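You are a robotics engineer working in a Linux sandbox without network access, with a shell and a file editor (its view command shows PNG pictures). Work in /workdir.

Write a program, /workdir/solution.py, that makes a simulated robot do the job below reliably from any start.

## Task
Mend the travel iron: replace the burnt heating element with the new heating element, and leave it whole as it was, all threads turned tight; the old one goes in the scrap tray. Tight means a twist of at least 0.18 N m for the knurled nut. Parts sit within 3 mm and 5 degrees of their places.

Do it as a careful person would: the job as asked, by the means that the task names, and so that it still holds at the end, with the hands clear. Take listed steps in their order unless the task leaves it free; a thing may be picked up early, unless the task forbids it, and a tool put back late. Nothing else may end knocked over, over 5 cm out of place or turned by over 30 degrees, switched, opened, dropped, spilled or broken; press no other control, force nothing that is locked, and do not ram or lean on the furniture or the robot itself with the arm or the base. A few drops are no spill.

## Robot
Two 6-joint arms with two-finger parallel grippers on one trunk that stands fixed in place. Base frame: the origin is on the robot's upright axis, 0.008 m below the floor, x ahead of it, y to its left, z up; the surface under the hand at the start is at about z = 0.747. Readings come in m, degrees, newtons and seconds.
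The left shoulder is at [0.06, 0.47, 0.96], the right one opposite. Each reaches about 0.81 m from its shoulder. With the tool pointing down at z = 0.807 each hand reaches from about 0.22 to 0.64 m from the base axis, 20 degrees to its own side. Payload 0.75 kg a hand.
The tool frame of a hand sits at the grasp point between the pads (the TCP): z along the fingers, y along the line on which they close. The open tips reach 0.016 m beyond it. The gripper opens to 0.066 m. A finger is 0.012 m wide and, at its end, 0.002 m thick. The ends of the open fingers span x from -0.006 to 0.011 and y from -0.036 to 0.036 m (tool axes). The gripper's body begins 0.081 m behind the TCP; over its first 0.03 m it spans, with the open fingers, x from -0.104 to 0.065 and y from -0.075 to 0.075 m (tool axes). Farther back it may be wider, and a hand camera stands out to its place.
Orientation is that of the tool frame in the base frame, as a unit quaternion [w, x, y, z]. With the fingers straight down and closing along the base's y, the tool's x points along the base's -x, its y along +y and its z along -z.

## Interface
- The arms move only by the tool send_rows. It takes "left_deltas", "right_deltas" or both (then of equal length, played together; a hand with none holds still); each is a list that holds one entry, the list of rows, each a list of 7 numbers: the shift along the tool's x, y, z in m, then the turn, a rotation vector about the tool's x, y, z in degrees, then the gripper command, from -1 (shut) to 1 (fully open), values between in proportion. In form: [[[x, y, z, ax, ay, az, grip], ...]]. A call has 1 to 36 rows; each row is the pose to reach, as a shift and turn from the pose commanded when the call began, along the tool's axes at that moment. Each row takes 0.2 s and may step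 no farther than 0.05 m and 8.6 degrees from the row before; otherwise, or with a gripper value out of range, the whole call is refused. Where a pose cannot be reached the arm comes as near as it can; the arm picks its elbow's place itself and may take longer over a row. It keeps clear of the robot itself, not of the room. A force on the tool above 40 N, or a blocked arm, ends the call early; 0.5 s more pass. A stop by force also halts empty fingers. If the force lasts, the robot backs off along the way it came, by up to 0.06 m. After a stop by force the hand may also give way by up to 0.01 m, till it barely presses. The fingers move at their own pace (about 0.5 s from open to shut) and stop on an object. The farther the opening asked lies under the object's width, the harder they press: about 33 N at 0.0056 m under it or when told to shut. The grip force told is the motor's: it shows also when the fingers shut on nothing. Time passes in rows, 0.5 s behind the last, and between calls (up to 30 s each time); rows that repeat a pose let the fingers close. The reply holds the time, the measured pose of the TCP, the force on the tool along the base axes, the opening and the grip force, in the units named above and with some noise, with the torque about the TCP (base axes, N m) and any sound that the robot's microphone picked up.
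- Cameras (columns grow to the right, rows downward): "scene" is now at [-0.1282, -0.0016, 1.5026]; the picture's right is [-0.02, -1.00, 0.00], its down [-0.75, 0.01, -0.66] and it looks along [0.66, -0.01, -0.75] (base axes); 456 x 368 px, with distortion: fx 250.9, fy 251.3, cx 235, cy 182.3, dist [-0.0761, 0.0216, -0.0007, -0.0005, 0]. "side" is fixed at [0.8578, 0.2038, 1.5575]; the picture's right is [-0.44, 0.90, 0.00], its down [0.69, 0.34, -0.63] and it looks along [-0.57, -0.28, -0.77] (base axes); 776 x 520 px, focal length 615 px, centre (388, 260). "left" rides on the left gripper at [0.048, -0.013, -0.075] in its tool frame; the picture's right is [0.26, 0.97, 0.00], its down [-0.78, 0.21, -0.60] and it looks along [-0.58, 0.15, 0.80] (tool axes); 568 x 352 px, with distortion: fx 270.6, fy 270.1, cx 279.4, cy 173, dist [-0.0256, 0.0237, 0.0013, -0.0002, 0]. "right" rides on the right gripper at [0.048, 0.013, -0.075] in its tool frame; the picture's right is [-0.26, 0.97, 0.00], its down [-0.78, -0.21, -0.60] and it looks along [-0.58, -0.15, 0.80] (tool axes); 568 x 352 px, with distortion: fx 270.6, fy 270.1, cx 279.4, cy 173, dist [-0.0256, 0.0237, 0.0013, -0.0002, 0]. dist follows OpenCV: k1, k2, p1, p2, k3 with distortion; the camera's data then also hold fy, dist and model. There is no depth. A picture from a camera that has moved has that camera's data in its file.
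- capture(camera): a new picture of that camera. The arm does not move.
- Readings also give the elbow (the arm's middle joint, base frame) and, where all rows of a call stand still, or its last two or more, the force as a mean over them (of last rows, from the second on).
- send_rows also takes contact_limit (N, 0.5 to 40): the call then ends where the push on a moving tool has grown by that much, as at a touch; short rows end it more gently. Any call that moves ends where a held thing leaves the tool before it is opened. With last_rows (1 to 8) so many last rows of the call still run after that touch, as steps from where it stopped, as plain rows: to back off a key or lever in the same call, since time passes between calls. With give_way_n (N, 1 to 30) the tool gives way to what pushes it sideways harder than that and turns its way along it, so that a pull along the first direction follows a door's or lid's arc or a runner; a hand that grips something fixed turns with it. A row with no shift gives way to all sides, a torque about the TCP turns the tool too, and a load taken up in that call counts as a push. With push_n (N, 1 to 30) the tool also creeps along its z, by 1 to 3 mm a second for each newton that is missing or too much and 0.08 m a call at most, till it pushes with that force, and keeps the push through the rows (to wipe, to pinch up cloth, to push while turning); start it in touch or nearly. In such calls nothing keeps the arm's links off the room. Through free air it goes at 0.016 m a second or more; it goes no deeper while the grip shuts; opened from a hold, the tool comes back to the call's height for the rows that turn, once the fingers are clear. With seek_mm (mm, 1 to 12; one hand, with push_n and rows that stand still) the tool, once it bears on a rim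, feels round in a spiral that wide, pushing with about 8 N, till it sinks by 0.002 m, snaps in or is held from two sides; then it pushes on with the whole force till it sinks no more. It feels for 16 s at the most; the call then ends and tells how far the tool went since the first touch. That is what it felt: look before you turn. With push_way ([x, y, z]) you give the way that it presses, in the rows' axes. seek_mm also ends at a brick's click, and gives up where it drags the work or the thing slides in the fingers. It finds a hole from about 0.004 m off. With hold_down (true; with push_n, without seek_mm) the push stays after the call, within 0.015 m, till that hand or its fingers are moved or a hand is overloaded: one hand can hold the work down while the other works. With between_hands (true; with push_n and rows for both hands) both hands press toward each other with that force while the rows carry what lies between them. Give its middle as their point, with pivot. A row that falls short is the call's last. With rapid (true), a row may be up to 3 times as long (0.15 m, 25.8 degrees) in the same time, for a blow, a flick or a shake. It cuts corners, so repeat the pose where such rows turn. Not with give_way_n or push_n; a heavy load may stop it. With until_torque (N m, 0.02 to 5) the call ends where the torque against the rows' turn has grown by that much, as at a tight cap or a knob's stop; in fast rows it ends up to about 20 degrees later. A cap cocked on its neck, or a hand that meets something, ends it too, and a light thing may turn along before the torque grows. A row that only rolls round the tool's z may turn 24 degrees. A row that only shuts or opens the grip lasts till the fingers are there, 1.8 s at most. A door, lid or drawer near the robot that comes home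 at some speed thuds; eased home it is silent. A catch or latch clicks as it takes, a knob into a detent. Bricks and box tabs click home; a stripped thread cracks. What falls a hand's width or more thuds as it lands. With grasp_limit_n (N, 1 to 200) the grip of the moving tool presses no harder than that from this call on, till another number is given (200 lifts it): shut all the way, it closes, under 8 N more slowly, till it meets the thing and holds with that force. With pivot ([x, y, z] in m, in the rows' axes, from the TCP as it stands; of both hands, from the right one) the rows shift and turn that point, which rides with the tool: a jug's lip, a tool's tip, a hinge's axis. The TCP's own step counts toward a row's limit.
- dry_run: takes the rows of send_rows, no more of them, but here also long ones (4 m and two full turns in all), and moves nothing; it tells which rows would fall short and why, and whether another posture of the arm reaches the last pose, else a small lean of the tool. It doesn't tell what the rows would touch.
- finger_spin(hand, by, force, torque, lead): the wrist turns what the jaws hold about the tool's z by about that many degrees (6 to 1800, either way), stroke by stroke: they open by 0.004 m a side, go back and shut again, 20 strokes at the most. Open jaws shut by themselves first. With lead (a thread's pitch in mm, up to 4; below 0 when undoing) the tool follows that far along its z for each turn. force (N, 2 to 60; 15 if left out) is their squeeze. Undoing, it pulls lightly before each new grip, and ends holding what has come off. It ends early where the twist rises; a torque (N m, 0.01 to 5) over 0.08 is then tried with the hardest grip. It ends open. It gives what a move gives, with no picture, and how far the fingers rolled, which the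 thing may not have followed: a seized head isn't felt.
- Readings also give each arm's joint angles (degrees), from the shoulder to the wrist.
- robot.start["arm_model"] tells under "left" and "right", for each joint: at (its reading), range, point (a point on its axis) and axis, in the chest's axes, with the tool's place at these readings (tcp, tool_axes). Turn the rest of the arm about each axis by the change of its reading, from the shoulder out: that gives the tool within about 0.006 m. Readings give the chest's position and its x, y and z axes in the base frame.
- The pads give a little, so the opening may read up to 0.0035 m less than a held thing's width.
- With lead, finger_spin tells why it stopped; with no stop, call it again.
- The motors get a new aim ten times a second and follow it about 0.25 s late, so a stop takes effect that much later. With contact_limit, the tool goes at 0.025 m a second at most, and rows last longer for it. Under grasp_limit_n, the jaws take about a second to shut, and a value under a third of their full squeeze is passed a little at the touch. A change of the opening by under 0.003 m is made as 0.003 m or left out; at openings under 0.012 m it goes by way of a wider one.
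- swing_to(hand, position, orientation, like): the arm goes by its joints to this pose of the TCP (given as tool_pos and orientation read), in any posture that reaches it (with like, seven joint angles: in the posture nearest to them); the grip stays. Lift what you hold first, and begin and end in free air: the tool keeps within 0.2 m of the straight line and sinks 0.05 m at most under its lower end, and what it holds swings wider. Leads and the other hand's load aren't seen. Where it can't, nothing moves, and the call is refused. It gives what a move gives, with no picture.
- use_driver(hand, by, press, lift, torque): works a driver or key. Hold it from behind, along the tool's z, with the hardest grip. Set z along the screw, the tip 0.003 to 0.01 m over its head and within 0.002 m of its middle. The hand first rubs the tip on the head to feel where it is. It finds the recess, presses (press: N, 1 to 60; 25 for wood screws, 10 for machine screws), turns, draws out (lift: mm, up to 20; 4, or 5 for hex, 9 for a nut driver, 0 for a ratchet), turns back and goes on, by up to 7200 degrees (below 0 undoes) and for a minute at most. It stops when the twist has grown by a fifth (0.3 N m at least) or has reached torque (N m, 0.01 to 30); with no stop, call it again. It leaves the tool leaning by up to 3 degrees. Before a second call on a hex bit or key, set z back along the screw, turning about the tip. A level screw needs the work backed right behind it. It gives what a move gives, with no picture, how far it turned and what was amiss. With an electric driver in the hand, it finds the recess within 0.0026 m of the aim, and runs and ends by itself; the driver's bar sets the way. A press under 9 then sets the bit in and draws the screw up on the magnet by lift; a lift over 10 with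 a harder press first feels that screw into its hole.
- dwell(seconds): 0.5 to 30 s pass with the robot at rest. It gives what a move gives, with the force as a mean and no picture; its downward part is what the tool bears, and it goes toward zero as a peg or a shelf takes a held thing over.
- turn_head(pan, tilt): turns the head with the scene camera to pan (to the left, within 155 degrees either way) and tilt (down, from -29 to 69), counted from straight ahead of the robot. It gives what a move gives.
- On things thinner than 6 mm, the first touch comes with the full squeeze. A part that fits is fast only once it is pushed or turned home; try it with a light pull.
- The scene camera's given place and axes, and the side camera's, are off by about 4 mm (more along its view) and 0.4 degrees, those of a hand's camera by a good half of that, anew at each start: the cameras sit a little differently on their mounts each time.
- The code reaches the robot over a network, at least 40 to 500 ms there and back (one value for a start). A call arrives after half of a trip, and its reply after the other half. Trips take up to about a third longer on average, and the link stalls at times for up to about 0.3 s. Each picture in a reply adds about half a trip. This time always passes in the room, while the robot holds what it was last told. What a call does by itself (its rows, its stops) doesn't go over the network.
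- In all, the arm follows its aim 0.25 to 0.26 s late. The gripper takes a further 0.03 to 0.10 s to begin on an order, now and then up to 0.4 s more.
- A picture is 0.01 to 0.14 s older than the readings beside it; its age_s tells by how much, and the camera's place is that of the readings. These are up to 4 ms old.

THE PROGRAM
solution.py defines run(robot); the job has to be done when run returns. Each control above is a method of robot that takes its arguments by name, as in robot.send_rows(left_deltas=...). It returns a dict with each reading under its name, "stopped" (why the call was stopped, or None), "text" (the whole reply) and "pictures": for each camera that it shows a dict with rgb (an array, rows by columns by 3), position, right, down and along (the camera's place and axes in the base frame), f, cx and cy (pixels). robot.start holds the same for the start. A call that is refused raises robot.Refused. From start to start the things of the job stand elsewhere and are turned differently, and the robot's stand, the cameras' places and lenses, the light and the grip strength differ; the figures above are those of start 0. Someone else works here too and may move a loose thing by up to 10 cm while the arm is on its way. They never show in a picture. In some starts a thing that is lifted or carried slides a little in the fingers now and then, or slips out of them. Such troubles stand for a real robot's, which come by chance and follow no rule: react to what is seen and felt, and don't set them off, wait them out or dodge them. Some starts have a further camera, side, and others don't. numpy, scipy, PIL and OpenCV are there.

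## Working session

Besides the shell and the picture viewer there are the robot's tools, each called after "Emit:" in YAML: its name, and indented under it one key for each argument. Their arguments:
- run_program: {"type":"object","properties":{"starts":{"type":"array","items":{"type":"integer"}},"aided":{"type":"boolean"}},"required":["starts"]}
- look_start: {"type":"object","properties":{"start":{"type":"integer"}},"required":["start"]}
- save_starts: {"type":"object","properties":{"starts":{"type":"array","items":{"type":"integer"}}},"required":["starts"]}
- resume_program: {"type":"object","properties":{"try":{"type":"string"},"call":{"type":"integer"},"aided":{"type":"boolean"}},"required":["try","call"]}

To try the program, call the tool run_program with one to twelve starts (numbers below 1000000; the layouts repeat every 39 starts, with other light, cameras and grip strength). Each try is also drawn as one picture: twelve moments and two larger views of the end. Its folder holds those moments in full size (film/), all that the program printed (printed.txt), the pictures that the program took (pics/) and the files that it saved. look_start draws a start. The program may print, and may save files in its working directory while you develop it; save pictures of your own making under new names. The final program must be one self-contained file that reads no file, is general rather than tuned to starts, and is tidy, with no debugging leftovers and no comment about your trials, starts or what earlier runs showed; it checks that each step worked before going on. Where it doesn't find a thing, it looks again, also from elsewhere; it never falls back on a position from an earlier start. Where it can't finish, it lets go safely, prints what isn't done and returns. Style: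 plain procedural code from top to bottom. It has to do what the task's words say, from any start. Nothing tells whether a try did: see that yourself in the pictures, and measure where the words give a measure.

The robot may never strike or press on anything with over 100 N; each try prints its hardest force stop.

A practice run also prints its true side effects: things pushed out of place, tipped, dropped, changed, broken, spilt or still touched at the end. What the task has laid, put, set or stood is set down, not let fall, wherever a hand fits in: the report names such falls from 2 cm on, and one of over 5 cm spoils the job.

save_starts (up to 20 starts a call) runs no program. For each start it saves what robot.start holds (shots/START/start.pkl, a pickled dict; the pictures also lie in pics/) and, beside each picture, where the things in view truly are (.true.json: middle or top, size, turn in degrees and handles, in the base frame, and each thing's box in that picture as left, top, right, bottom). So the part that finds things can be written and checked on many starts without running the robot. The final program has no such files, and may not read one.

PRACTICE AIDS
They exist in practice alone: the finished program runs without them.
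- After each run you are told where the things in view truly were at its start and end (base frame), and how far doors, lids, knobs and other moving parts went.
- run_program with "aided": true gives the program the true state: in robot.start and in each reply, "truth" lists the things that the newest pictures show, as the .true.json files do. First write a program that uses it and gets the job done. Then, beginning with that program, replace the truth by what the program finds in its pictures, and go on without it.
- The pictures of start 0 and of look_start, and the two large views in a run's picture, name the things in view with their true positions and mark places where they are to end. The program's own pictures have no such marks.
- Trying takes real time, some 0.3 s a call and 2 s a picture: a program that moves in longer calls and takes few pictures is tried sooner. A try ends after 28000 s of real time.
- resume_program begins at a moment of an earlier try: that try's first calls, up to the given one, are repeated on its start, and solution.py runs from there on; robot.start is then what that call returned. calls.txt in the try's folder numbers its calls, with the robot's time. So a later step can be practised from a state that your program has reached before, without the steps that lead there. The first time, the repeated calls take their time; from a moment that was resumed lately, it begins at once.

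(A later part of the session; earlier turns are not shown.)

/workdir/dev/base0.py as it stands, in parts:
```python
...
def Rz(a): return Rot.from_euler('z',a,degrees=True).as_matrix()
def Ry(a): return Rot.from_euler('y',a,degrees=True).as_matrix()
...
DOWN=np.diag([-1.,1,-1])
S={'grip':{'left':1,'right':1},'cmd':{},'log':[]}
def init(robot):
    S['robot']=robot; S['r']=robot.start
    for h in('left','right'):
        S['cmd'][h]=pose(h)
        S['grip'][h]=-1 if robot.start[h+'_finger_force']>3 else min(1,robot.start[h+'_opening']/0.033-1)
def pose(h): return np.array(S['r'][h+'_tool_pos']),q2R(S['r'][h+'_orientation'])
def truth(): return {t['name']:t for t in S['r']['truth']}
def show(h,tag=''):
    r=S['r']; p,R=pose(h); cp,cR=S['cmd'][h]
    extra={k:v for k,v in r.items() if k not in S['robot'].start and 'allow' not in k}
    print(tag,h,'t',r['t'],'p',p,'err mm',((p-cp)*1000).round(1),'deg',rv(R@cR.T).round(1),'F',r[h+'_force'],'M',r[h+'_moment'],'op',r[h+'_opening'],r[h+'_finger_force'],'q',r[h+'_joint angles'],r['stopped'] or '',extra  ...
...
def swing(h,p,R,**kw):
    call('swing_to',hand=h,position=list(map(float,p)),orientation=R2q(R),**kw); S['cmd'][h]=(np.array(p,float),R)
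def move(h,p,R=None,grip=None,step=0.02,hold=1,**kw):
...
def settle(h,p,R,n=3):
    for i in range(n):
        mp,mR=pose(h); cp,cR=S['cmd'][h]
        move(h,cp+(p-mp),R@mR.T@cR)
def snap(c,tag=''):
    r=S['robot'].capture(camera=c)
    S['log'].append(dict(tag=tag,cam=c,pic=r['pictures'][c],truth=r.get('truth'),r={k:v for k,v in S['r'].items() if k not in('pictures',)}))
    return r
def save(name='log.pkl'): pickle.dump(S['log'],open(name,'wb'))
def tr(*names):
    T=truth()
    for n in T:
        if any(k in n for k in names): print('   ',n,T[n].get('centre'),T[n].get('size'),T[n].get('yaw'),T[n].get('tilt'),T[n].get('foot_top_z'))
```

```bash
cd /workdir; sed -e "s/{'left_mean force.*//" runs/005_start17/printed.txt | cut -c1-215 | sed -n 5,62p; cat > dev/mont.py <<'E'
import cv2,glob,sys,numpy as np,os
# usage: mont.py scale ncols files...
k=float(sys.argv[1]); n=int(sys.argv[2]); f=sys.argv[3:]
ims=[]
for x in f:
    im=cv2.imread(x); im=cv2.resize(im,(int(568*k),int(568*k*im.shape[0]/im.shape[1])),interpolation=cv2.INTER_CUBIC)
    o=np.zeros((int(352*k),int(568*k),3),np.uint8); a=max(0,(im.shape[0]-o.shape[0])//2); im=im[a:a+o.shape[0]]; o[:im.shape[0]]=im
    cv2.putText(o,os.path.basename(x)[:-4],(4,16),0,0.5,(0,255,255),1); ims.append(o)
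while len(ims)%n: ims.append(ims[0]*0)
cv2.imwrite('/tmp/z.png',np.vstack([np.hstack(ims[i:i+n]) for i in range(0,len(ims),n)]))
E
python3 dev/mont.py 1 3 $(ls runs/005_start17/pics/*.png | grep -v 000_)
```

```text
settle left t 10.7 p [0.3285 0.0703 0.9004] err mm [-2.3  4.  -7.8] deg [1.  0.7 0.1] F [-4.2, 7.0, -0.8] M [-0.1, -0.09, 0.05] op 0.0661 0.1 q [56.1, 28.9, 0.0, 79.4, 0.1, 71.9, -21.0]  
settle left t 11.9 p [0.3285 0.0703 0.9004] err mm [-1.8  3.3 -9.4] deg [1.  0.8 0.2] F [-3.3, 4.1, 0.2] M [-0.1, -0.09, 0.03] op 0.0661 0.2 q [56.1, 28.9, 0.0, 79.4, 0.1, 71.9, -21.0]  
settle left t 13.2 p [0.3292 0.0709 0.9004] err mm [ -0.6   3.2 -11. ] deg [1.1 0.7 0.2] F [-0.8, 2.0, -0.8] M [-0.13, 0.01, 0.02] op 0.0661 0.1 q [56.1, 28.9, 0.0, 79.4, -0.2, 71.9, -20.9]  
settle left t 14.4 p [0.3287 0.0705 0.9004] err mm [  0.1   2.7 -12.6] deg [1.4 0.6 0. ] F [4.2, -5.9, -0.3] M [0.15, -0.04, -0.02] op 0.0661 0.1 q [56.1, 28.9, 0.0, 79.4, -0.1, 71.9, -21.1]  
dict_keys(['stopped', 'text', 'taken', 'truth', 'pictures']) [{'name': 'travel iron sole plate', 'centre': [0.331, 0.058, 0.773], 'size': [0.181, 0.09, 0.057], 'yaw': -77.0, 'tilt': 0, 'foot_top_z': [0.744, 0.802]},
step0+1 left t 16.0 p [0.3286 0.0705 0.9004] err mm [ -2.    2.7 -12.6] deg [1.2 0.6 0. ] F [2.3, -3.5, -0.8] M [0.07, -0.04, -0.04] op 0.0661 0.0 q [56.1, 28.9, 0.0, 79.4, -0.1, 71.9, -21.1]  
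step0+1 left t 17.2 p [0.33   0.0715 0.9002] err mm [ -2.6   3.7 -12.8] deg [1.2 0.6 0. ] F [-1.5, 2.6, -2.2] M [-0.08, -0.2, -0.02] op 0.0661 0.0 q [55.9, 28.9, 0.0, 79.4, -0.1, 71.9, -21.3]  
step0+1 left t 18.4 p [0.3316 0.0717 0.9017] err mm [ -3.    3.9 -11.3] deg [1.2 0.6 0. ] F [-3.4, 5.3, -2.7] M [-0.15, -0.2, 0.01] op 0.0661 0.1 q [55.8, 28.9, 0.0, 79.1, -0.1, 72.1, -21.5]  
step0+1 left t 19.6 p [0.3341 0.0728 0.902 ] err mm [ -2.5   5.  -11. ] deg [1.2 0.5 0.1] F [-4.9, 4.1, -1.2] M [-0.08, -0.14, -0.02] op 0.0661 0.1 q [55.4, 28.9, 0.0, 79.0, -0.1, 72.1, -21.7]  
step0-1 left t 20.8 p [0.3341 0.0728 0.902 ] err mm [ -0.5   5.  -11. ] deg [1.2 0.5 0.1] F [-4.7, 6.5, -1.9] M [-0.05, -0.17, -0.04] op 0.0661 0.1 q [55.4, 28.9, 0.0, 79.0, -0.1, 72.1, -21.7]  
step0-1 left t 22.0 p [0.3331 0.0722 0.9019] err mm [  0.5   4.4 -11.1] deg [ 1.2  0.6 -0. ] F [1.9, -2.0, -0.8] M [0.01, -0.08, -0.02] op 0.0661 0.0 q [55.6, 28.9, 0.0, 79.0, -0.1, 72.1, -21.6]  
step0-1 left t 23.1 p [0.3312 0.0716 0.9018] err mm [  0.6   3.8 -11.2] deg [ 1.2  0.6 -0. ] F [4.9, -6.7, 0.7] M [0.23, 0.05, -0.04] op 0.0661 0.0 q [55.8, 28.9, 0.0, 79.1, -0.1, 72.1, -21.4]  
step0-1 left t 24.4 p [0.3294 0.0716 0.9004] err mm [  0.8   3.8 -12.6] deg [1.3 0.7 0. ] F [5.0, -7.4, 0.2] M [0.23, 0.06, -0.01] op 0.0661 0.2 q [56.0, 28.9, 0.0, 79.4, -0.1, 72.0, -21.3]  
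step1+1 left t 25.5 p [0.3281 0.0731 0.8985] err mm [ -0.5   3.3 -14.5] deg [1.6 0.9 0. ] F [7.3, -10.3, -0.7] M [0.19, 0.03, -0.05] op 0.0661 0.0 q [56.0, 28.9, 0.0, 79.8, -0.1, 71.9, -21.2]  
step1+1 left t 26.7 p [0.3276 0.0739 0.8967] err mm [ -1.    2.1 -16.3] deg [1.8 1.1 0. ] F [7.1, -11.0, -1.9] M [0.2, 0.05, -0.01] op 0.0661 0.1 q [56.0, 28.8, 0.0, 80.1, -0.1, 71.8, -21.2]  
step1+1 left t 28.0 p [0.3264 0.0757 0.8977] err mm [ -2.2   1.9 -15.3] deg [1.8 1.1 0. ] F [7.3, -11.3, -1.6] M [0.26, 0.08, 0.0] op 0.0661 0.1 q [56.0, 28.4, 0.0, 80.7, -0.1, 71.7, -21.2]  
step1+1 left t 29.2 p [0.3274 0.0776 0.897 ] err mm [ -1.2   1.8 -16. ] deg [1.8 1.1 0. ] F [6.8, -10.9, -1.1] M [0.23, 0.06, 0.0] op 0.0661 0.2 q [55.8, 28.2, 0.0, 81.1, -0.1, 71.4, -21.4]  
step1-1 left t 30.4 p [0.3274 0.0776 0.897 ] err mm [ -1.2   3.8 -16. ] deg [1.8 1.1 0. ] F [3.3, -5.4, -3.4] M [-0.03, -0.11, -0.05] op 0.0661 0.0 q [55.8, 28.2, 0.0, 81.1, -0.1, 71.3, -21.4]  
step1-1 left t 31.6 p [0.3274 0.0776 0.897 ] err mm [ -1.2   5.8 -16. ] deg [1.7 1.  0. ] F [-0.4, 1.8, -3.5] M [-0.07, -0.12, -0.09] op 0.0661 0.0 q [55.8, 28.2, 0.0, 81.1, -0.1, 71.4, -21.4]  
step1-1 left t 32.8 p [0.3283 0.0743 0.8998] err mm [ -0.3   4.5 -13.2] deg [ 1.3  0.7 -0. ] F [-2.1, 4.9, -2.7] M [-0.1, -0.18, -0.05] op 0.0661 0.1 q [55.9, 28.2, 0.0, 80.5, -0.1, 71.5, -21.3]  
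step1-1 left t 34.1 p [0.328  0.0721 0.9025] err mm [ -0.6   4.3 -10.5] deg [ 1.1  0.6 -0. ] F [-3.8, 5.5, -1.6] M [-0.16, -0.18, -0.03] op 0.0661 0.0 q [56.1, 28.2, 0.0, 80.0, -0.1, 71.7, -21.2]  
step2+1 left t 35.4 p [0.328  0.072  0.9037] err mm [ -0.6   4.2 -11.3] deg [ 1.2  0.5 -0. ] F [-3.4, 6.2, -1.7] M [-0.13, -0.14, -0.04] op 0.0661 0.0 q [56.1, 28.2, 0.0, 79.7, -0.1, 72.1, -21.2]  
step2+1 left t 36.6 p [0.3281 0.0719 0.905 ] err mm [ -0.5   4.1 -12. ] deg [1.2 0.6 0. ] F [-3.5, 5.8, -3.3] M [-0.16, -0.19, -0.02] op 0.0661 0.1 q [56.1, 28.2, 0.0, 79.5, -0.1, 72.4, -21.2]  
step2+1 left t 37.8 p [0.3277 0.0719 0.9053] err mm [ -0.9   4.1 -13.7] deg [1.3 0.7 0. ] F [-2.9, 4.7, -2.8] M [-0.13, -0.16, -0.03] op 0.0661 0.1 q [56.1, 28.2, 0.0, 79.4, -0.1, 72.6, -21.1]  
step2+1 left t 39.0 p [0.3275 0.0716 0.9066] err mm [ -1.1   3.8 -14.4] deg [1.5 0.7 0. ] F [-2.5, 3.9, -3.5] M [-0.14, -0.17, -0.02] op 0.0661 0.0 q [56.1, 28.2, 0.0, 79.1, -0.1, 73.0, -21.1]  
step2-1 left t 40.2 p [0.3276 0.0716 0.9066] err mm [ -1.    3.8 -12.4] deg [1.5 0.7 0. ] F [2.3, -2.8, -0.8] M [0.24, 0.1, 0.0] op 0.0661 0.0 q [56.1, 28.2, 0.0, 79.1, -0.1, 73.0, -21.1]  
step2-1 left t 41.4 p [0.3282 0.0712 0.9067] err mm [ -0.4   3.4 -10.3] deg [1.2 0.5 0. ] F [2.1, -3.7, 1.3] M [0.22, 0.07, 0.02] op 0.0661 0.1 q [56.1, 28.2, 0.0, 79.1, -0.1, 72.7, -21.1]  
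step2-1 left t 42.7 p [0.3284 0.0712 0.9057] err mm [-0.2  3.4 -9.3] deg [1.1 0.6 0. ] F [3.6, -5.2, 1.5] M [0.26, 0.05, -0.02] op 0.0661 0.0 q [56.1, 28.2, 0.0, 79.3, -0.1, 72.3, -21.1]  
step2-1 left t 43.9 p [0.3287 0.0703 0.9055] err mm [ 0.1  2.5 -7.5] deg [0.9 0.4 0. ] F [1.8, -4.2, 1.6] M [0.22, 0.13, -0.05] op 0.0661 0.1 q [56.1, 28.2, 0.0, 79.4, -0.1, 72.0, -21.1]  
down left t 46.9 p [0.326  0.072  0.8376] err mm [-1.   3.2 -5.4] deg [ 0.6  0.4 -0.1] F [-5.2, 7.8, 0.6] M [-0.1, -0.16, -0.04] op 0.0661 0.0 q [56.1, 33.4, 0.0, 84.5, 0.3, 62.6, -21.1]  
grip left t 49.7 p [0.3278 0.0734 0.8372] err mm [ 0.8  4.6 -5.8] deg [ 1.1  0.3 -0.2] F [0.5, 1.9, 2.7] M [0.27, 0.08, -0.11] op 0.021 32.5 q [56.0, 33.6, 0.0, 84.2, -0.1, 62.9, -21.1]  
    travel iron sole plate [0.329, 0.058, 0.773] [0.181, 0.09, 0.057] -76.0 0 [0.744, 0.802]
    travel iron hood [0.328, 0.058, 0.773] [0.178, 0.087, 0.034] -76.0 0 [0.756, 0.791]
    travel iron handle [0.326, 0.07, 0.819] [0.129, 0.025, 0.065] -76.0 0 [0.787, 0.852]
lift left t 51.6 p [0.3264 0.0738 0.837 ] err mm [ -0.6   5.  -11. ] deg [1.3 0.5 0.3] F [-1.2, 3.3, -6.4] M [-0.21, -0.23, -0.03] op 0.021 32.8 q [56.1, 33.6, 0.0, 84.2, 0.0, 63.2, -20.6]  
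    travel iron sole plate [0.328, 0.059, 0.773] [0.181, 0.09, 0.057] -75.0 0 [0.744, 0.802]
    travel iron handle [0.325, 0.071, 0.819] [0.129, 0.025, 0.065] -75.0 0 [0.787, 0.852]
lift left t 52.9 p [0.3253 0.0749 0.8371] err mm [ -1.7   6.1 -15.9] deg [1.5 0.8 0.3] F [0.1, 1.3, -8.4] M [-0.28, -0.25, -0.04] op 0.021 33.2 q [56.1, 33.6, 0.0, 84.2, 0.1, 63.7, -20.6]  
    travel iron sole plate [0.327, 0.06, 0.773] [0.181, 0.09, 0.057] -75.0 0 [0.744, 0.802]
    travel iron handle [0.323, 0.072, 0.819] [0.129, 0.025, 0.065] -75.0 0 [0.787, 0.852]
lift left t 54.4 p [0.3241 0.076  0.8375] err mm [ -2.9   7.2 -20.5] deg [2.  1.2 0.3] F [0.4, 1.4, -9.6] M [-0.3, -0.22, -0.04] op 0.021 33.1 q [56.1, 33.6, 0.0, 84.2, 0.1, 64.2, -20.6]  
    travel iron sole plate [0.325, 0.061, 0.773] [0.181, 0.09, 0.057] -74.0 0 [0.744, 0.802]
    travel iron handle [0.322, 0.073, 0.819] [0.129, 0.025, 0.065] -74.0 0 [0.787, 0.852]
lift left t 55.8 p [0.3224 0.0778 0.8377] err mm [ -4.6   9.  -25.3] deg [2.6 1.4 0.3] F [-1.4, 2.3, -12.2] M [-0.35, -0.26, -0.02] op 0.0207 33.0 q [56.2, 33.6, 0.0, 84.1, 0.1, 65.0, -20.6]  
    travel iron sole plate [0.324, 0.063, 0.773] [0.181, 0.09, 0.057] -74.0 0 [0.744, 0.803]
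    travel iron handle [0.32, 0.075, 0.82] [0.129, 0.025, 0.065] -74.0 0 [0.787, 0.853]
lift left t 57.2 p [0.3212 0.0792 0.8384] err mm [ -5.8  10.4 -29.6] deg [3.1 1.8 0.2] F [1.8, -2.0, -14.1] M [-0.3, -0.25, -0.01] op 0.0207 33.3 q [56.2, 33.6, 0.0, 84.0, 0.1, 65.6, -20.6]  
    travel iron sole plate [0.323, 0.065, 0.774] [0.181, 0.09, 0.057] -74.0 1 [0.744, 0.804]
    travel iron handle [0.319, 0.076, 0.82] [0.129, 0.025, 0.065] -74.0 1 [0.787, 0.853]
lift left t 58.6 p [0.3205 0.0804 0.8397] err mm [ -6.5  11.6 -33.3] deg [3.6 2.1 0.1] F [1.2, -1.9, -16.1] M [-0.15, -0.19, 0.01] op 0.0207 33.3 q [56.2, 33.6, 0.0, 83.7, 0.1, 66.6, -20.6]  
    travel iron sole plate [0.321, 0.066, 0.775] [0.181, 0.09, 0.057] -74.0 1 [0.745, 0.806]
    travel iron handle [0.318, 0.078, 0.822] [0.129, 0.025, 0.065] -74.0 1 [0.788, 0.856]
lift left t 60.0 p [0.3203 0.0807 0.8425] err mm [ -6.7  11.9 -35.5] deg [3.7 2.3 0.1] F [2.9, -3.5, -17.3] M [-0.15, -0.16, -0.04] op 0.0207 32.8 q [56.2, 33.4, 0.0, 83.5, 0.1, 67.2, -20.6]  
    travel iron sole plate [0.321, 0.067, 0.778] [0.181, 0.09, 0.057] -74.0 1 [0.747, 0.809]
    travel iron handle [0.318, 0.078, 0.825] [0.129, 0.025, 0.065] -74.0 1 [0.791, 0.859]
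lift left t 61.4 p [0.3208 0.0793 0.8478] err mm [ -6.2  10.5 -35.2] deg [3.7 2.3 0.1] F [2.2, -3.1, -16.9] M [-0.18, -0.15, -0.01] op 0.0207 33.5 q [56.2, 33.2, 0.0, 82.8, 0.1, 68.1, -20.7]  
    travel iron sole plate [0.322, 0.066, 0.783] [0.181, 0.09, 0.057] -74.0 1 [0.752, 0.814]
    travel iron handle [0.319, 0.077, 0.83] [0.129, 0.025, 0.065] -74.0 1 [0.796, 0.864]
```

View /tmp/z.png

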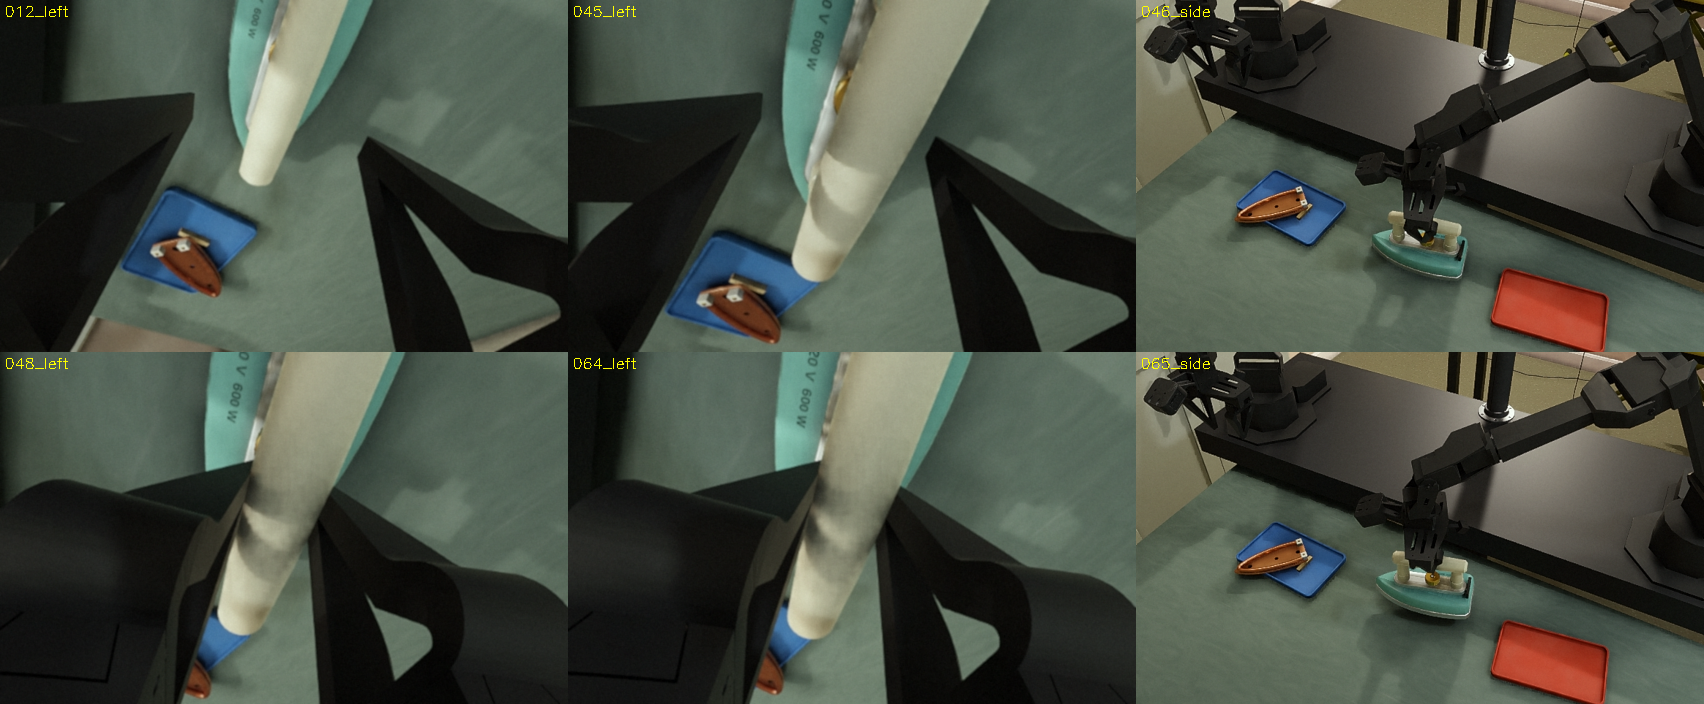

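```bash
cd /workdir; cat dev/base0.py > solution.py; cat >> solution.py <<'E'
def run(robot):
    init(robot)
    T=truth()
    hd=np.array(T['travel iron handle']['centre']); yaw=T['travel iron hood']['yaw']; top=T['travel iron handle']['foot_top_z'][1]
    ax=Rz(yaw)[:,0]
    swing('right',[0.3,-0.35,1.0],DOWN)
    for h,views in (('left',[(-0.045,yaw,-30,0.03),(-0.045,yaw+45,-30,0.03),(-0.04,yaw+90,-35,0.02),(-0.045,yaw-45,-20,0.03),(-0.04,yaw-90,-15,0.035)]),('right',[(0.045,yaw+180,-30,0.03),(0.04,yaw+90,-40,0.02),(0.04,yaw+240,-15,0.035)])):
      for off,az,tilt,d in views:
        sg=1 if h=='right' else -1
        R=Rz(az)@Ry(tilt)@DOWN
        look=R@np.array([-0.58,-0.15*sg,0.8]); cam=R@np.array([0.048,0.013*sg,-0.075])
        p=hd+ax*off+np.array([0,0,-0.015])-look*(d+0.09)-cam
        try:
            swing(h,p-R[:,2]*0.03+[0,0,0.1],R)
        except robot.Refused as e:
            print('refused',e); continue
        move(h,p-R[:,2]*0.03); move(h,p+[0,0,0.004]); show(h); snap(h)
        move(h,p-R[:,2]*0.03); move(h,p-R[:,2]*0.03+[0,0,0.1])
      swing(h,[0.3,-0.4*sg,1.0],DOWN)
    save()
E
```

```text
(no output)
```

Emit:
run_program:
  starts: [17]
  aided: true

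```text
start 17: the program ran to its end; ended at 75 s after 46 calls; force stops 0; side effects: none; picture: runs/006_start17/film.png
truly, at the start (base frame, m): travel iron sole plate middle [0.331, 0.058, 0.773], turned -77.0 degrees; new heating element middle [0.376, -0.245, 0.764], turned -40.0 degrees; travel iron hood middle [0.331, 0.058, 0.773], turned -77.0 degrees; knurled nut middle [0.327, 0.075, 0.795], turned 12.0 degrees; travel iron handle middle [0.328, 0.071, 0.819], turned -77.0 degrees; scrap top [0.336, 0.315, 0.75], turned -81.0 degrees; scrap tray middle [0.336, 0.315, 0.751], turned -81.0 degrees; spares tray middle [0.345, -0.219, 0.751], turned -94.0 degrees
truly, at the end (base frame, m): travel iron sole plate middle [0.331, 0.059, 0.773], turned -77.0 degrees; new heating element middle [0.376, -0.245, 0.764], turned -40.0 degrees; travel iron hood middle [0.332, 0.059, 0.773], turned -77.0 degrees; knurled nut middle [0.328, 0.075, 0.795], turned 12.0 degrees; travel iron handle middle [0.329, 0.071, 0.819], turned -77.0 degrees; scrap top [0.336, 0.315, 0.75], turned -81.0 degrees; scrap tray middle [0.336, 0.315, 0.751], turned -81.0 degrees; spares tray middle [0.345, -0.219, 0.751], turned -94.0 degrees; small orange t-shirt middle [0.559, 0.652, 0.779], its own corners (two of the hem, then the upper outer ends) [[0.476, 0.639, 0.751], [0.544, 0.655, 0.75], [0.601, 0.546, 0.749], [0.504, 0.727, 0.749]], the middle of its top edge [0.635, 0.623, 0.753], 20% lying open
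 left t 7.9 p [0.3032 0.1465 0.8098] err mm [-3.2  4.3 -5.6] deg [ 0.5  0.9 -0.1] F [-3.8, 4.2, 4.1] M [0.02, 0.14, -0.18] op 0.0661 0.1 q [45.5, 17.2, 0.0, 127.5, 57.6, 18.4, -84.3]  
 left t 17.4 p [0.2853 0.1321 0.8102] err mm [-5.2  6.  -5.2] deg [ 0.8  0.2 -0. ] F [-2.7, 4.4, 3.7] M [0.17, -0.07, 0.17] op 0.0661 0.0 q [63.8, 17.3, 0.0, 127.1, -56.7, 18.5, 83.3]  
 left t 26.3 p [0.2986 0.1033 0.8099] err mm [-1.3  1.3  0.3] deg [ 0.3  0.2 -0. ] F [0.2, -0.7, 3.1] M [0.18, 0.0, 0.12] op 0.0661 0.0 q [72.0, 30.6, 0.0, 105.0, -46.3, 51.9, 116.8]  
 left t 37.1 p [0.3281 0.1421 0.8176] err mm [-0.1  1.3 -2.7] deg [0.4 0.1 0.1] F [0.1, -1.1, 3.1] M [0.12, 0.13, -0.1] op 0.0661 0.0 q [41.7, 25.6, 0.0, 105.9, 26.4, 48.4, -98.0]  
 left t 45.8 p [0.3469 0.1248 0.8226] err mm [-0.2  2.4 -3.2] deg [0.3 0.2 0.3] F [-0.2, -0.6, 4.5] M [0.25, 0.1, -0.09] op 0.0661 0.1 q [44.7, 34.7, 0.0, 86.8, 13.5, 67.5, -128.2]  
 right t 58.0 p [ 0.3365 -0.0085  0.8087] err mm [-3.3 -6.1 -6.7] deg [-1.   0.7  0.2] F [-4.9, -7.2, 2.9] M [-0.14, 0.11, 0.14] op 0.0661 0.1 q [50.6, 38.2, 0.0, 87.8, 36.2, 42.0, -77.3]  
 right t 68.1 p [0.3116 0.0278 0.8014] err mm [-4.7 -3.  -6.4] deg [-1.   0.6 -0.3] F [-4.9, -11.1, 7.4] M [0.05, 0.04, -0.07] op 0.0655 0.1 q [74.8, 43.4, 0.0, 83.6, -51.6, 45.9, 96.6]  
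refused it found no way there; nothing moved
```

```bash
cd /workdir; python3 dev/mont.py 1.3 2 $(ls runs/006_start17/pics/*.png | grep -v 000_)
```

```text
(no output)
```

View /tmp/z.png

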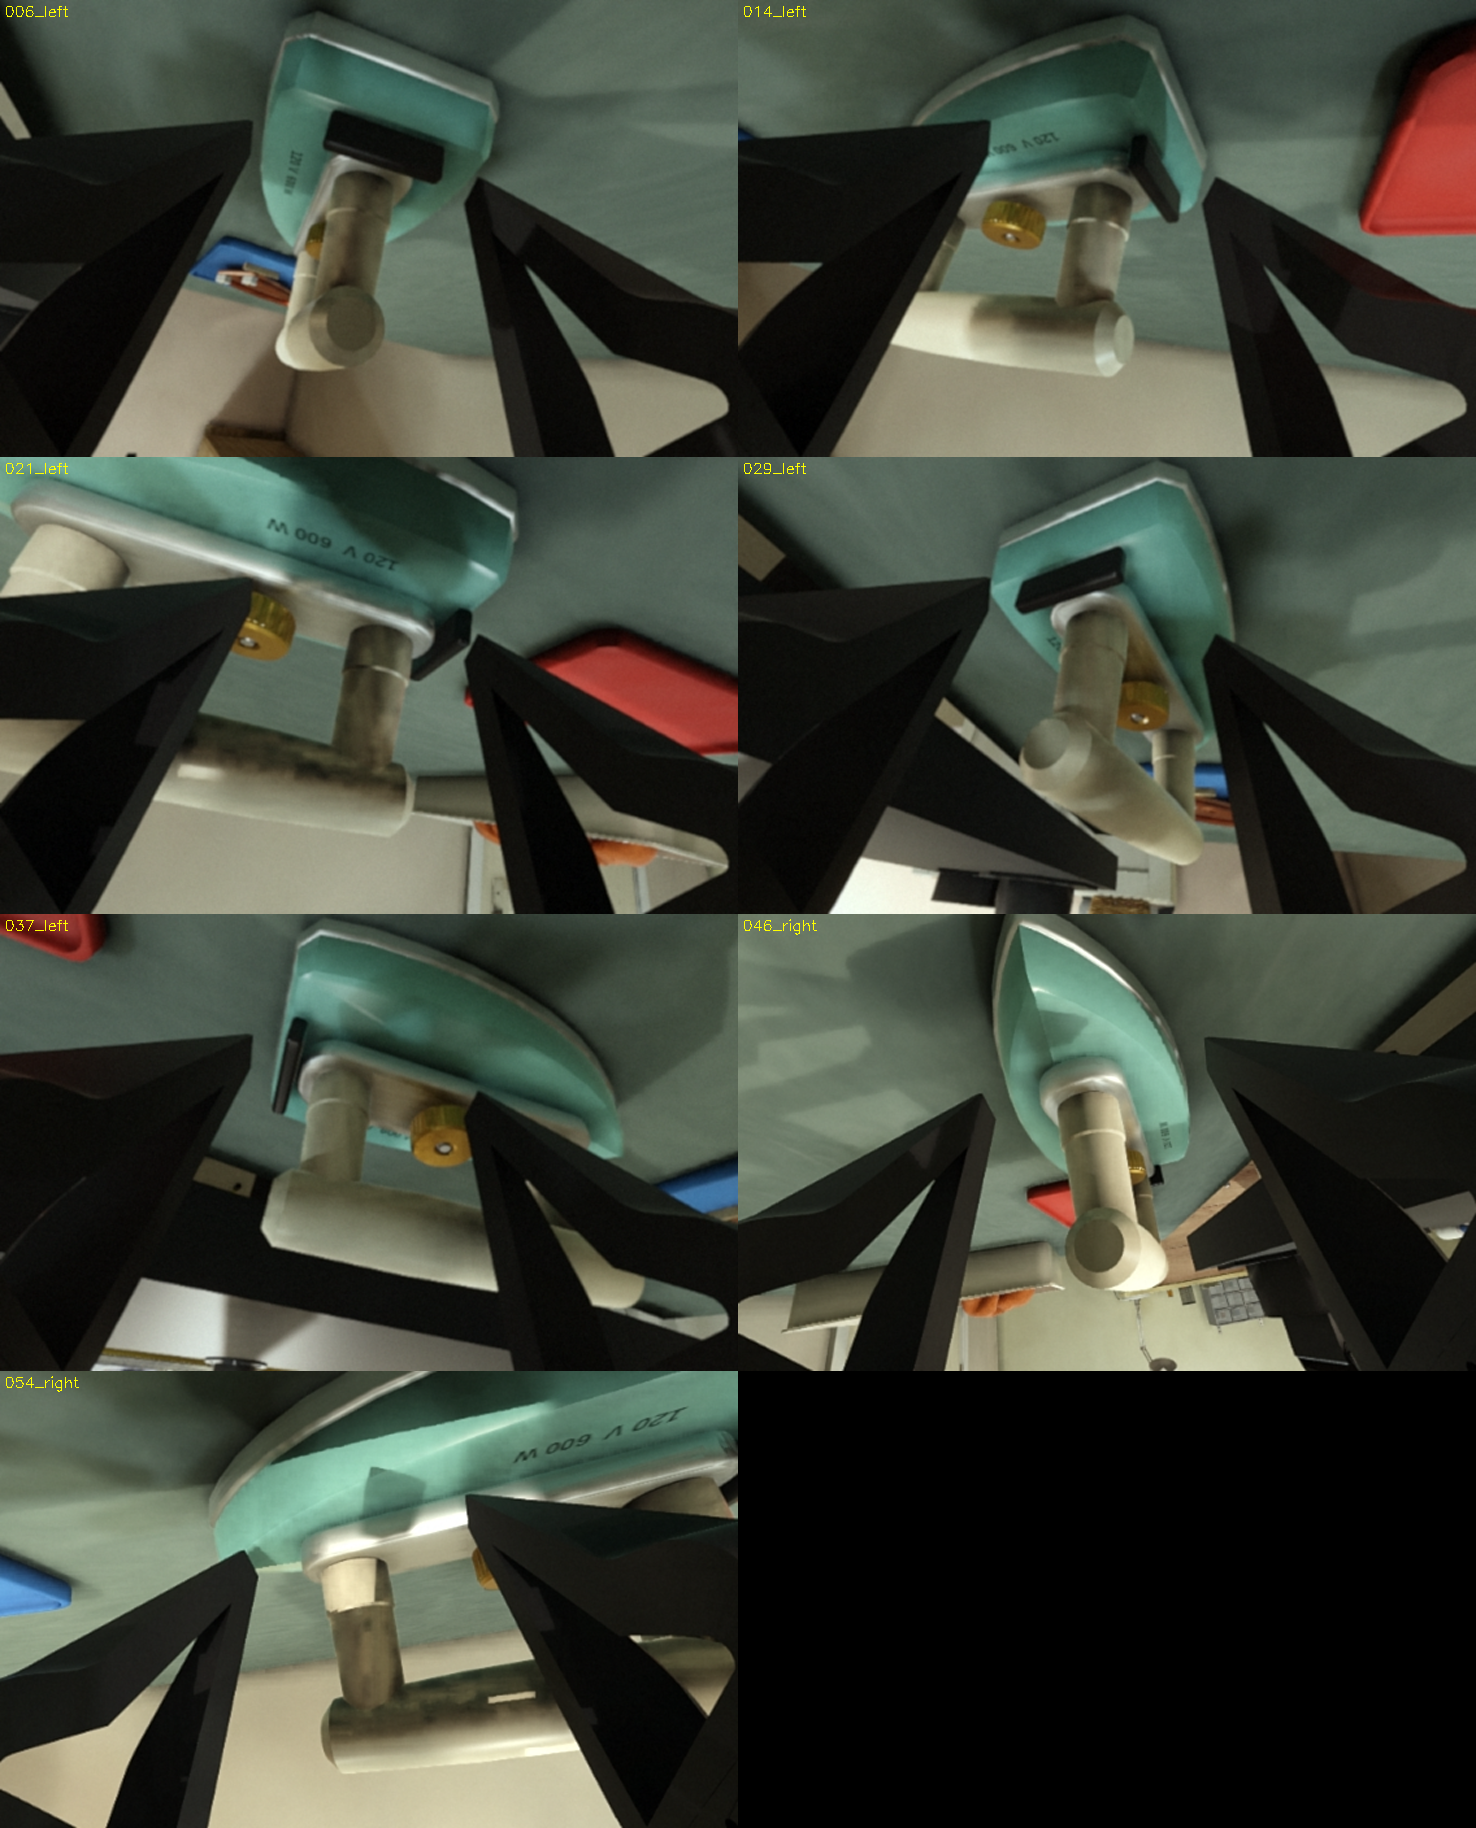

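```bash
cd /workdir; sed -i "s/ and 'allow' not in k}/ and 'allow' not in k and 'mean' not in k}/" dev/base0.py; cat dev/base0.py > solution.py; cat >> solution.py <<'E'
def run(robot):
    init(robot)
    T=truth()
    hd=np.array(T['travel iron handle']['centre']); yaw=T['travel iron hood']['yaw']; top=T['travel iron handle']['foot_top_z'][1]
    hood=np.array(T['travel iron hood']['centre'])
    ax=Rz(yaw)[:,0]
    h='left'
    swing('right',[0.3,-0.35,1.0],DOWN)
    R=Rz(yaw)@DOWN
    p=np.array([hd[0],hd[1],top+0.05])
    swing(h,p,R)
    p=np.array([hd[0],hd[1],top-0.016])
    move(h,p); settle(h,p,R,2); show(h,'down')
    R2=Rz(yaw+180)@Ry(-50)@DOWN
    p2=hood+ax*0.072+[0,0,0.03]-R2[:,2]*0.016
    swing('right',p2+ax*0.06+[0,0,0.02],R2)
    move('right',p2,grip=-0.6,hold=2); settle('right',p2,R2,1); show('right'); snap('right'); snap('side')
    for i in range(7):
        move('right',S['cmd']['right'][0]-[0,0,0.01]); show('right','press')
    snap('right'); snap('side'); tr('sole')
    move(h,S['cmd'][h][0],grip=-1,hold=3); show(h,'grip'); tr('iron'); snap(h)
    for i in range(12):
        mp,mR=pose(h)
        move(h,S['cmd'][h][0]+[p[0]-mp[0],p[1]-mp[1],0.008],R@mR.T@S['cmd'][h][1],hold=1); show(h,'lift'); tr('handle','sole')
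        if pose(h)[0][2]>p[2]+0.04: break
    snap(h); snap('side'); snap('right'); tr('iron')
    save()
E
```

```text
(no output)
```

Emit:
run_program:
  starts: [17]
  aided: true

```text
start 17: the program ran to its end; ended at 38 s after 32 calls; force stops 0; side effects: ti hood is still touched; ti handle is still touched; picture: runs/007_start17/film.png
truly, at the start (base frame, m): travel iron sole plate middle [0.331, 0.058, 0.773], turned -77.0 degrees; new heating element middle [0.376, -0.245, 0.764], turned -40.0 degrees; travel iron hood middle [0.331, 0.058, 0.773], turned -77.0 degrees; knurled nut middle [0.327, 0.075, 0.795], turned 12.0 degrees; travel iron handle middle [0.328, 0.071, 0.819], turned -77.0 degrees; scrap top [0.336, 0.315, 0.75], turned -81.0 degrees; scrap tray middle [0.336, 0.315, 0.751], turned -81.0 degrees; spares tray middle [0.345, -0.219, 0.751], turned -94.0 degrees
truly, at the end (base frame, m): travel iron sole plate middle [0.329, 0.057, 0.773], turned -75.0 degrees; new heating element middle [0.376, -0.245, 0.764], turned -40.0 degrees; travel iron hood middle [0.329, 0.057, 0.773], turned -75.0 degrees; knurled nut middle [0.324, 0.074, 0.795], turned 14.0 degrees; travel iron handle middle [0.326, 0.067, 0.871], turned -75.0 degrees; scrap top [0.336, 0.315, 0.75], turned -81.0 degrees; spares tray middle [0.345, -0.219, 0.751], turned -94.0 degrees; scrap tray middle [0.336, 0.315, 0.751], turned -81.0 degrees
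[0.3279 0.0728 0.8393] err mm [  2.7  13.8 -27.4] deg [ 3.7  1.8 -1.4] F [4.5, -1.9, -9.0] M [-0.03, 0.01, -0.31] op 0.0202 33.7 q [56.0, 33.6, 0.0, 83.9, -0.1, 63.4, -20.8]  
    travel iron sole plate [0.329, 0.057, 0.773] [0.181, 0.09, 0.057] -75.0 0 [0.744, 0.802]
    travel iron handle [0.326, 0.069, 0.827] [0.129, 0.025, 0.065] -75.0 1 [0.793, 0.86]
lift left t 31.4 p [0.3211 0.0641 0.8532] err mm [ -4.2   6.9 -21.5] deg [ 2.8  1.5 -0.4] F [0.9, -1.8, -6.9] M [0.0, -0.07, -0.01] op 0.0199 33.0 q [57.2, 32.0, 0.0, 83.8, 0.3, 63.4, -18.9]  
    travel iron sole plate [0.329, 0.057, 0.773] [0.181, 0.09, 0.057] -75.0 0 [0.744, 0.802]
    travel iron handle [0.319, 0.06, 0.84] [0.129, 0.025, 0.065] -74.0 1 [0.807, 0.874]
lift left t 32.6 p [0.3279 0.0698 0.8596] err mm [ -4.3   5.7 -23.1] deg [2.4 1.6 0.1] F [0.8, -1.5, -6.6] M [-0.17, -0.09, 0.01] op 0.0199 33.2 q [56.1, 31.6, 0.0, 83.0, 0.3, 65.2, -20.6]  
    travel iron sole plate [0.329, 0.057, 0.773] [0.181, 0.09, 0.057] -75.0 0 [0.744, 0.802]
    travel iron handle [0.326, 0.066, 0.847] [0.129, 0.025, 0.065] -74.0 2 [0.813, 0.881]
lift left t 33.8 p [0.3281 0.0695 0.8669] err mm [ -4.2   4.2 -23.8] deg [2.2 1.6 0.4] F [1.0, -1.8, -7.1] M [-0.21, -0.05, 0.06] op 0.0199 32.8 q [56.1, 31.1, 0.0, 82.4, 0.2, 66.3, -20.9]  
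    travel iron sole plate [0.329, 0.057, 0.773] [0.181, 0.09, 0.057] -75.0 0 [0.744, 0.802]
    travel iron handle [0.326, 0.066, 0.854] [0.129, 0.025, 0.065] -75.0 2 [0.82, 0.888]
lift left t 35.0 p [0.3289 0.0716 0.8755] err mm [ -3.3   4.8 -23.2] deg [2.5 1.5 0.2] F [0.7, -1.4, -7.2] M [-0.24, -0.07, 0.1] op 0.0199 32.5 q [56.1, 30.5, 0.0, 81.7, -0.2, 68.1, -21.1]  
    travel iron sole plate [0.329, 0.057, 0.773] [0.181, 0.09, 0.057] -75.0 0 [0.744, 0.802]
    travel iron handle [0.326, 0.068, 0.863] [0.129, 0.025, 0.065] -75.0 2 [0.828, 0.897]
lift left t 36.2 p [0.3283 0.0703 0.8837] err mm [ -3.    4.1 -23. ] deg [ 2.3  1.5 -0.1] F [0.5, -0.7, -5.7] M [-0.13, -0.21, 0.0] op 0.0199 33.0 q [56.1, 29.8, 0.0, 81.2, 0.1, 68.9, -21.3]  
    travel iron sole plate [0.329, 0.057, 0.773] [0.181, 0.09, 0.057] -75.0 0 [0.744, 0.802]
    travel iron handle [0.326, 0.067, 0.871] [0.129, 0.025, 0.065] -75.0 2 [0.837, 0.905]
    travel iron sole plate [0.329, 0.057, 0.773] [0.181, 0.09, 0.057] -75.0 0 [0.744, 0.802]
    travel iron hood [0.329, 0.057, 0.773] [0.178, 0.087, 0.034] -75.0 0 [0.756, 0.791]
    travel iron handle [0.326, 0.067, 0.871] [0.129, 0.025, 0.065] -75.0 2 [0.837, 0.905]
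```

```bash
cd /workdir; grep -v sole runs/007_start17/printed.txt | cut -c1-200 | head -30;  python3 dev/mont.py 1 3 $(ls runs/007_start17/pics/*.png | grep -v 000_ | tail -6)
```

```text
down left t 8.2 p [0.3277 0.0719 0.8317] err mm [ -0.5   2.4 -11. ] deg [1.  0.7 0.1] F [2.2, -3.2, -1.3] M [-0.09, -0.06, 0.0] op 0.0661 0.1 q [56.1, 34.1, 0.0, 84.5, -0.1, 61.8, -21.1]  
 right t 14.4 p [ 0.3517 -0.0288  0.8069] err mm [  1.2 -10.8 -13.7] deg [-1.4  0.8 -0.6] F [-4.1, -8.6, -1.8] M [0.67, 0.08, -0.06] op 0.0129 0.1 q [42.0, 38.8, 0.0, 98.3, 75.5, 43.4, -119.5]  
press right t 16.4 p [ 0.3515 -0.0254  0.8024] err mm [ 1.  -7.4 -8.2] deg [-1.   0.9 -0.4] F [-4.4, -7.8, 4.0] M [0.39, 0.1, 0.13] op 0.0129 0.1 q [42.2, 39.8, 0.0, 97.9, 76.8, 43.4, -120.7]  
press right t 17.6 p [ 0.348  -0.0226  0.7935] err mm [-2.5 -4.6 -7.1] deg [-0.9  0.9  0. ] F [-4.9, -6.0, 4.9] M [0.06, 0.1, 0.17] op 0.0129 0.1 q [42.7, 41.2, 0.0, 97.4, 77.7, 43.3, -122.0]  
press right t 18.8 p [ 0.3508 -0.0185  0.7913] err mm [ 0.3 -0.5  0.7] deg [ 0.1  0.6 -0.3] F [-3.7, -5.2, 8.9] M [0.2, 0.13, 0.18] op 0.0129 0.0 q [42.7, 42.0, 0.0, 96.7, 79.5, 43.3, -123.6]  
press right t 20.0 p [ 0.3549 -0.0142  0.7911] err mm [ 4.4  3.8 10.5] deg [ 1.2  0.1 -0.5] F [-3.7, -3.7, 16.2] M [0.28, -0.04, 0.02] op 0.0129 0.0 q [42.7, 42.8, 0.0, 95.9, 81.1, 43.2, -125.2]  
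press right t 21.1 p [ 0.3581 -0.0108  0.7912] err mm [ 7.6  7.2 20.6] deg [ 2.2 -0.4 -0.8] F [-3.6, -5.4, 23.5] M [0.33, -0.04, 0.0] op 0.0129 0.0 q [42.6, 43.4, 0.0, 95.3, 82.7, 43.3, -126.6]  
press right t 22.4 p [ 0.3615 -0.0077  0.791 ] err mm [11.  10.3 30.4] deg [ 3.2 -0.5 -1.2] F [-5.1, -5.8, 29.5] M [0.19, 0.01, 0.01] op 0.0129 0.0 q [42.6, 44.0, 0.0, 94.7, 84.2, 43.3, -127.8]  
press right t 23.6 p [ 0.3645 -0.0044  0.7908] err mm [14.  13.6 40.2] deg [ 4.1 -0.8 -1.6] F [-7.0, -6.5, 36.0] M [0.14, 0.09, 0.0] op 0.0129 0.0 q [42.6, 44.6, 0.0, 94.1, 85.7, 43.4, -129.1]  
grip left t 26.2 p [0.3296 0.0747 0.8319] err mm [  1.4   5.2 -10.8] deg [ 1.2  0.5 -0.5] F [3.7, -2.1, 0.6] M [0.06, 0.05, -0.21] op 0.0204 33.1 q [55.8, 34.0, 0.0, 84.6, -0.2, 61.9, -21.8]  
    travel iron hood [0.331, 0.058, 0.773] [0.178, 0.087, 0.034] -77.0 0 [0.756, 0.791]
    travel iron handle [0.328, 0.07, 0.819] [0.129, 0.025, 0.065] -77.0 0 [0.787, 0.852]
lift left t 27.9 p [0.3288 0.0745 0.8345] err mm [  2.2   8.7 -16.2] deg [ 1.9  0.8 -1.2] F [-0.9, 4.3, -5.5] M [-0.09, -0.18, -0.24] op 0.0202 33.0 q [55.9, 34.0, 0.0, 84.2, -0.3, 62.8, -21.8]  {'hea
    travel iron handle [0.327, 0.07, 0.822] [0.129, 0.025, 0.065] -76.0 0 [0.789, 0.854]
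lift left t 29.0 p [0.3286 0.0743 0.8356] err mm [  2.8  12.  -23.1] deg [ 2.9  1.3 -1.7] F [4.1, -2.3, -7.5] M [0.0, -0.28, -0.42] op 0.0202 33.0 q [55.9, 34.0, 0.0, 83.9, -0.2, 63.3, -21.6]  
    travel iron handle [0.327, 0.07, 0.823] [0.129, 0.025, 0.065] -76.0 0 [0.79, 0.855]
lift left t 30.2 p [0.3279 0.0728 0.8393] err mm [  2.7  13.8 -27.4] deg [ 3.7  1.8 -1.4] F [4.5, -1.9, -9.0] M [-0.03, 0.01, -0.31] op 0.0202 33.7 q [56.0, 33.6, 0.0, 83.9, -0.1, 63.4, -20.8]  
    travel iron handle [0.326, 0.069, 0.827] [0.129, 0.025, 0.065] -75.0 1 [0.793, 0.86]
lift left t 31.4 p [0.3211 0.0641 0.8532] err mm [ -4.2   6.9 -21.5] deg [ 2.8  1.5 -0.4] F [0.9, -1.8, -6.9] M [0.0, -0.07, -0.01] op 0.0199 33.0 q [57.2, 32.0, 0.0, 83.8, 0.3, 63.4, -18.9]  
    travel iron handle [0.319, 0.06, 0.84] [0.129, 0.025, 0.065] -74.0 1 [0.807, 0.874]
lift left t 32.6 p [0.3279 0.0698 0.8596] err mm [ -4.3   5.7 -23.1] deg [2.4 1.6 0.1] F [0.8, -1.5, -6.6] M [-0.17, -0.09, 0.01] op 0.0199 33.2 q [56.1, 31.6, 0.0, 83.0, 0.3, 65.2, -20.6]  
    travel iron handle [0.326, 0.066, 0.847] [0.129, 0.025, 0.065] -74.0 2 [0.813, 0.881]
lift left t 33.8 p [0.3281 0.0695 0.8669] err mm [ -4.2   4.2 -23.8] deg [2.2 1.6 0.4] F [1.0, -1.8, -7.1] M [-0.21, -0.05, 0.06] op 0.0199 32.8 q [56.1, 31.1, 0.0, 82.4, 0.2, 66.3, -20.9]  
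    travel iron handle [0.326, 0.066, 0.854] [0.129, 0.025, 0.065] -75.0 2 [0.82, 0.888]
lift left t 35.0 p [0.3289 0.0716 0.8755] err mm [ -3.3   4.8 -23.2] deg [2.5 1.5 0.2] F [0.7, -1.4, -7.2] M [-0.24, -0.07, 0.1] op 0.0199 32.5 q [56.1, 30.5, 0.0, 81.7, -0.2, 68.1, -21.1]  
    travel iron handle [0.326, 0.068, 0.863] [0.129, 0.025, 0.065] -75.0 2 [0.828, 0.897]
lift left t 36.2 p [0.3283 0.0703 0.8837] err mm [ -3.    4.1 -23. ] deg [ 2.3  1.5 -0.1] F [0.5, -0.7, -5.7] M [-0.13, -0.21, 0.0] op 0.0199 33.0 q [56.1, 29.8, 0.0, 81.2, 0.1, 68.9, -21.3]  
    travel iron handle [0.326, 0.067, 0.871] [0.129, 0.025, 0.065] -75.0 2 [0.837, 0.905]
    travel iron hood [0.329, 0.057, 0.773] [0.178, 0.087, 0.034] -75.0 0 [0.756, 0.791]
    travel iron handle [0.326, 0.067, 0.871] [0.129, 0.025, 0.065] -75.0 2 [0.837, 0.905]
```

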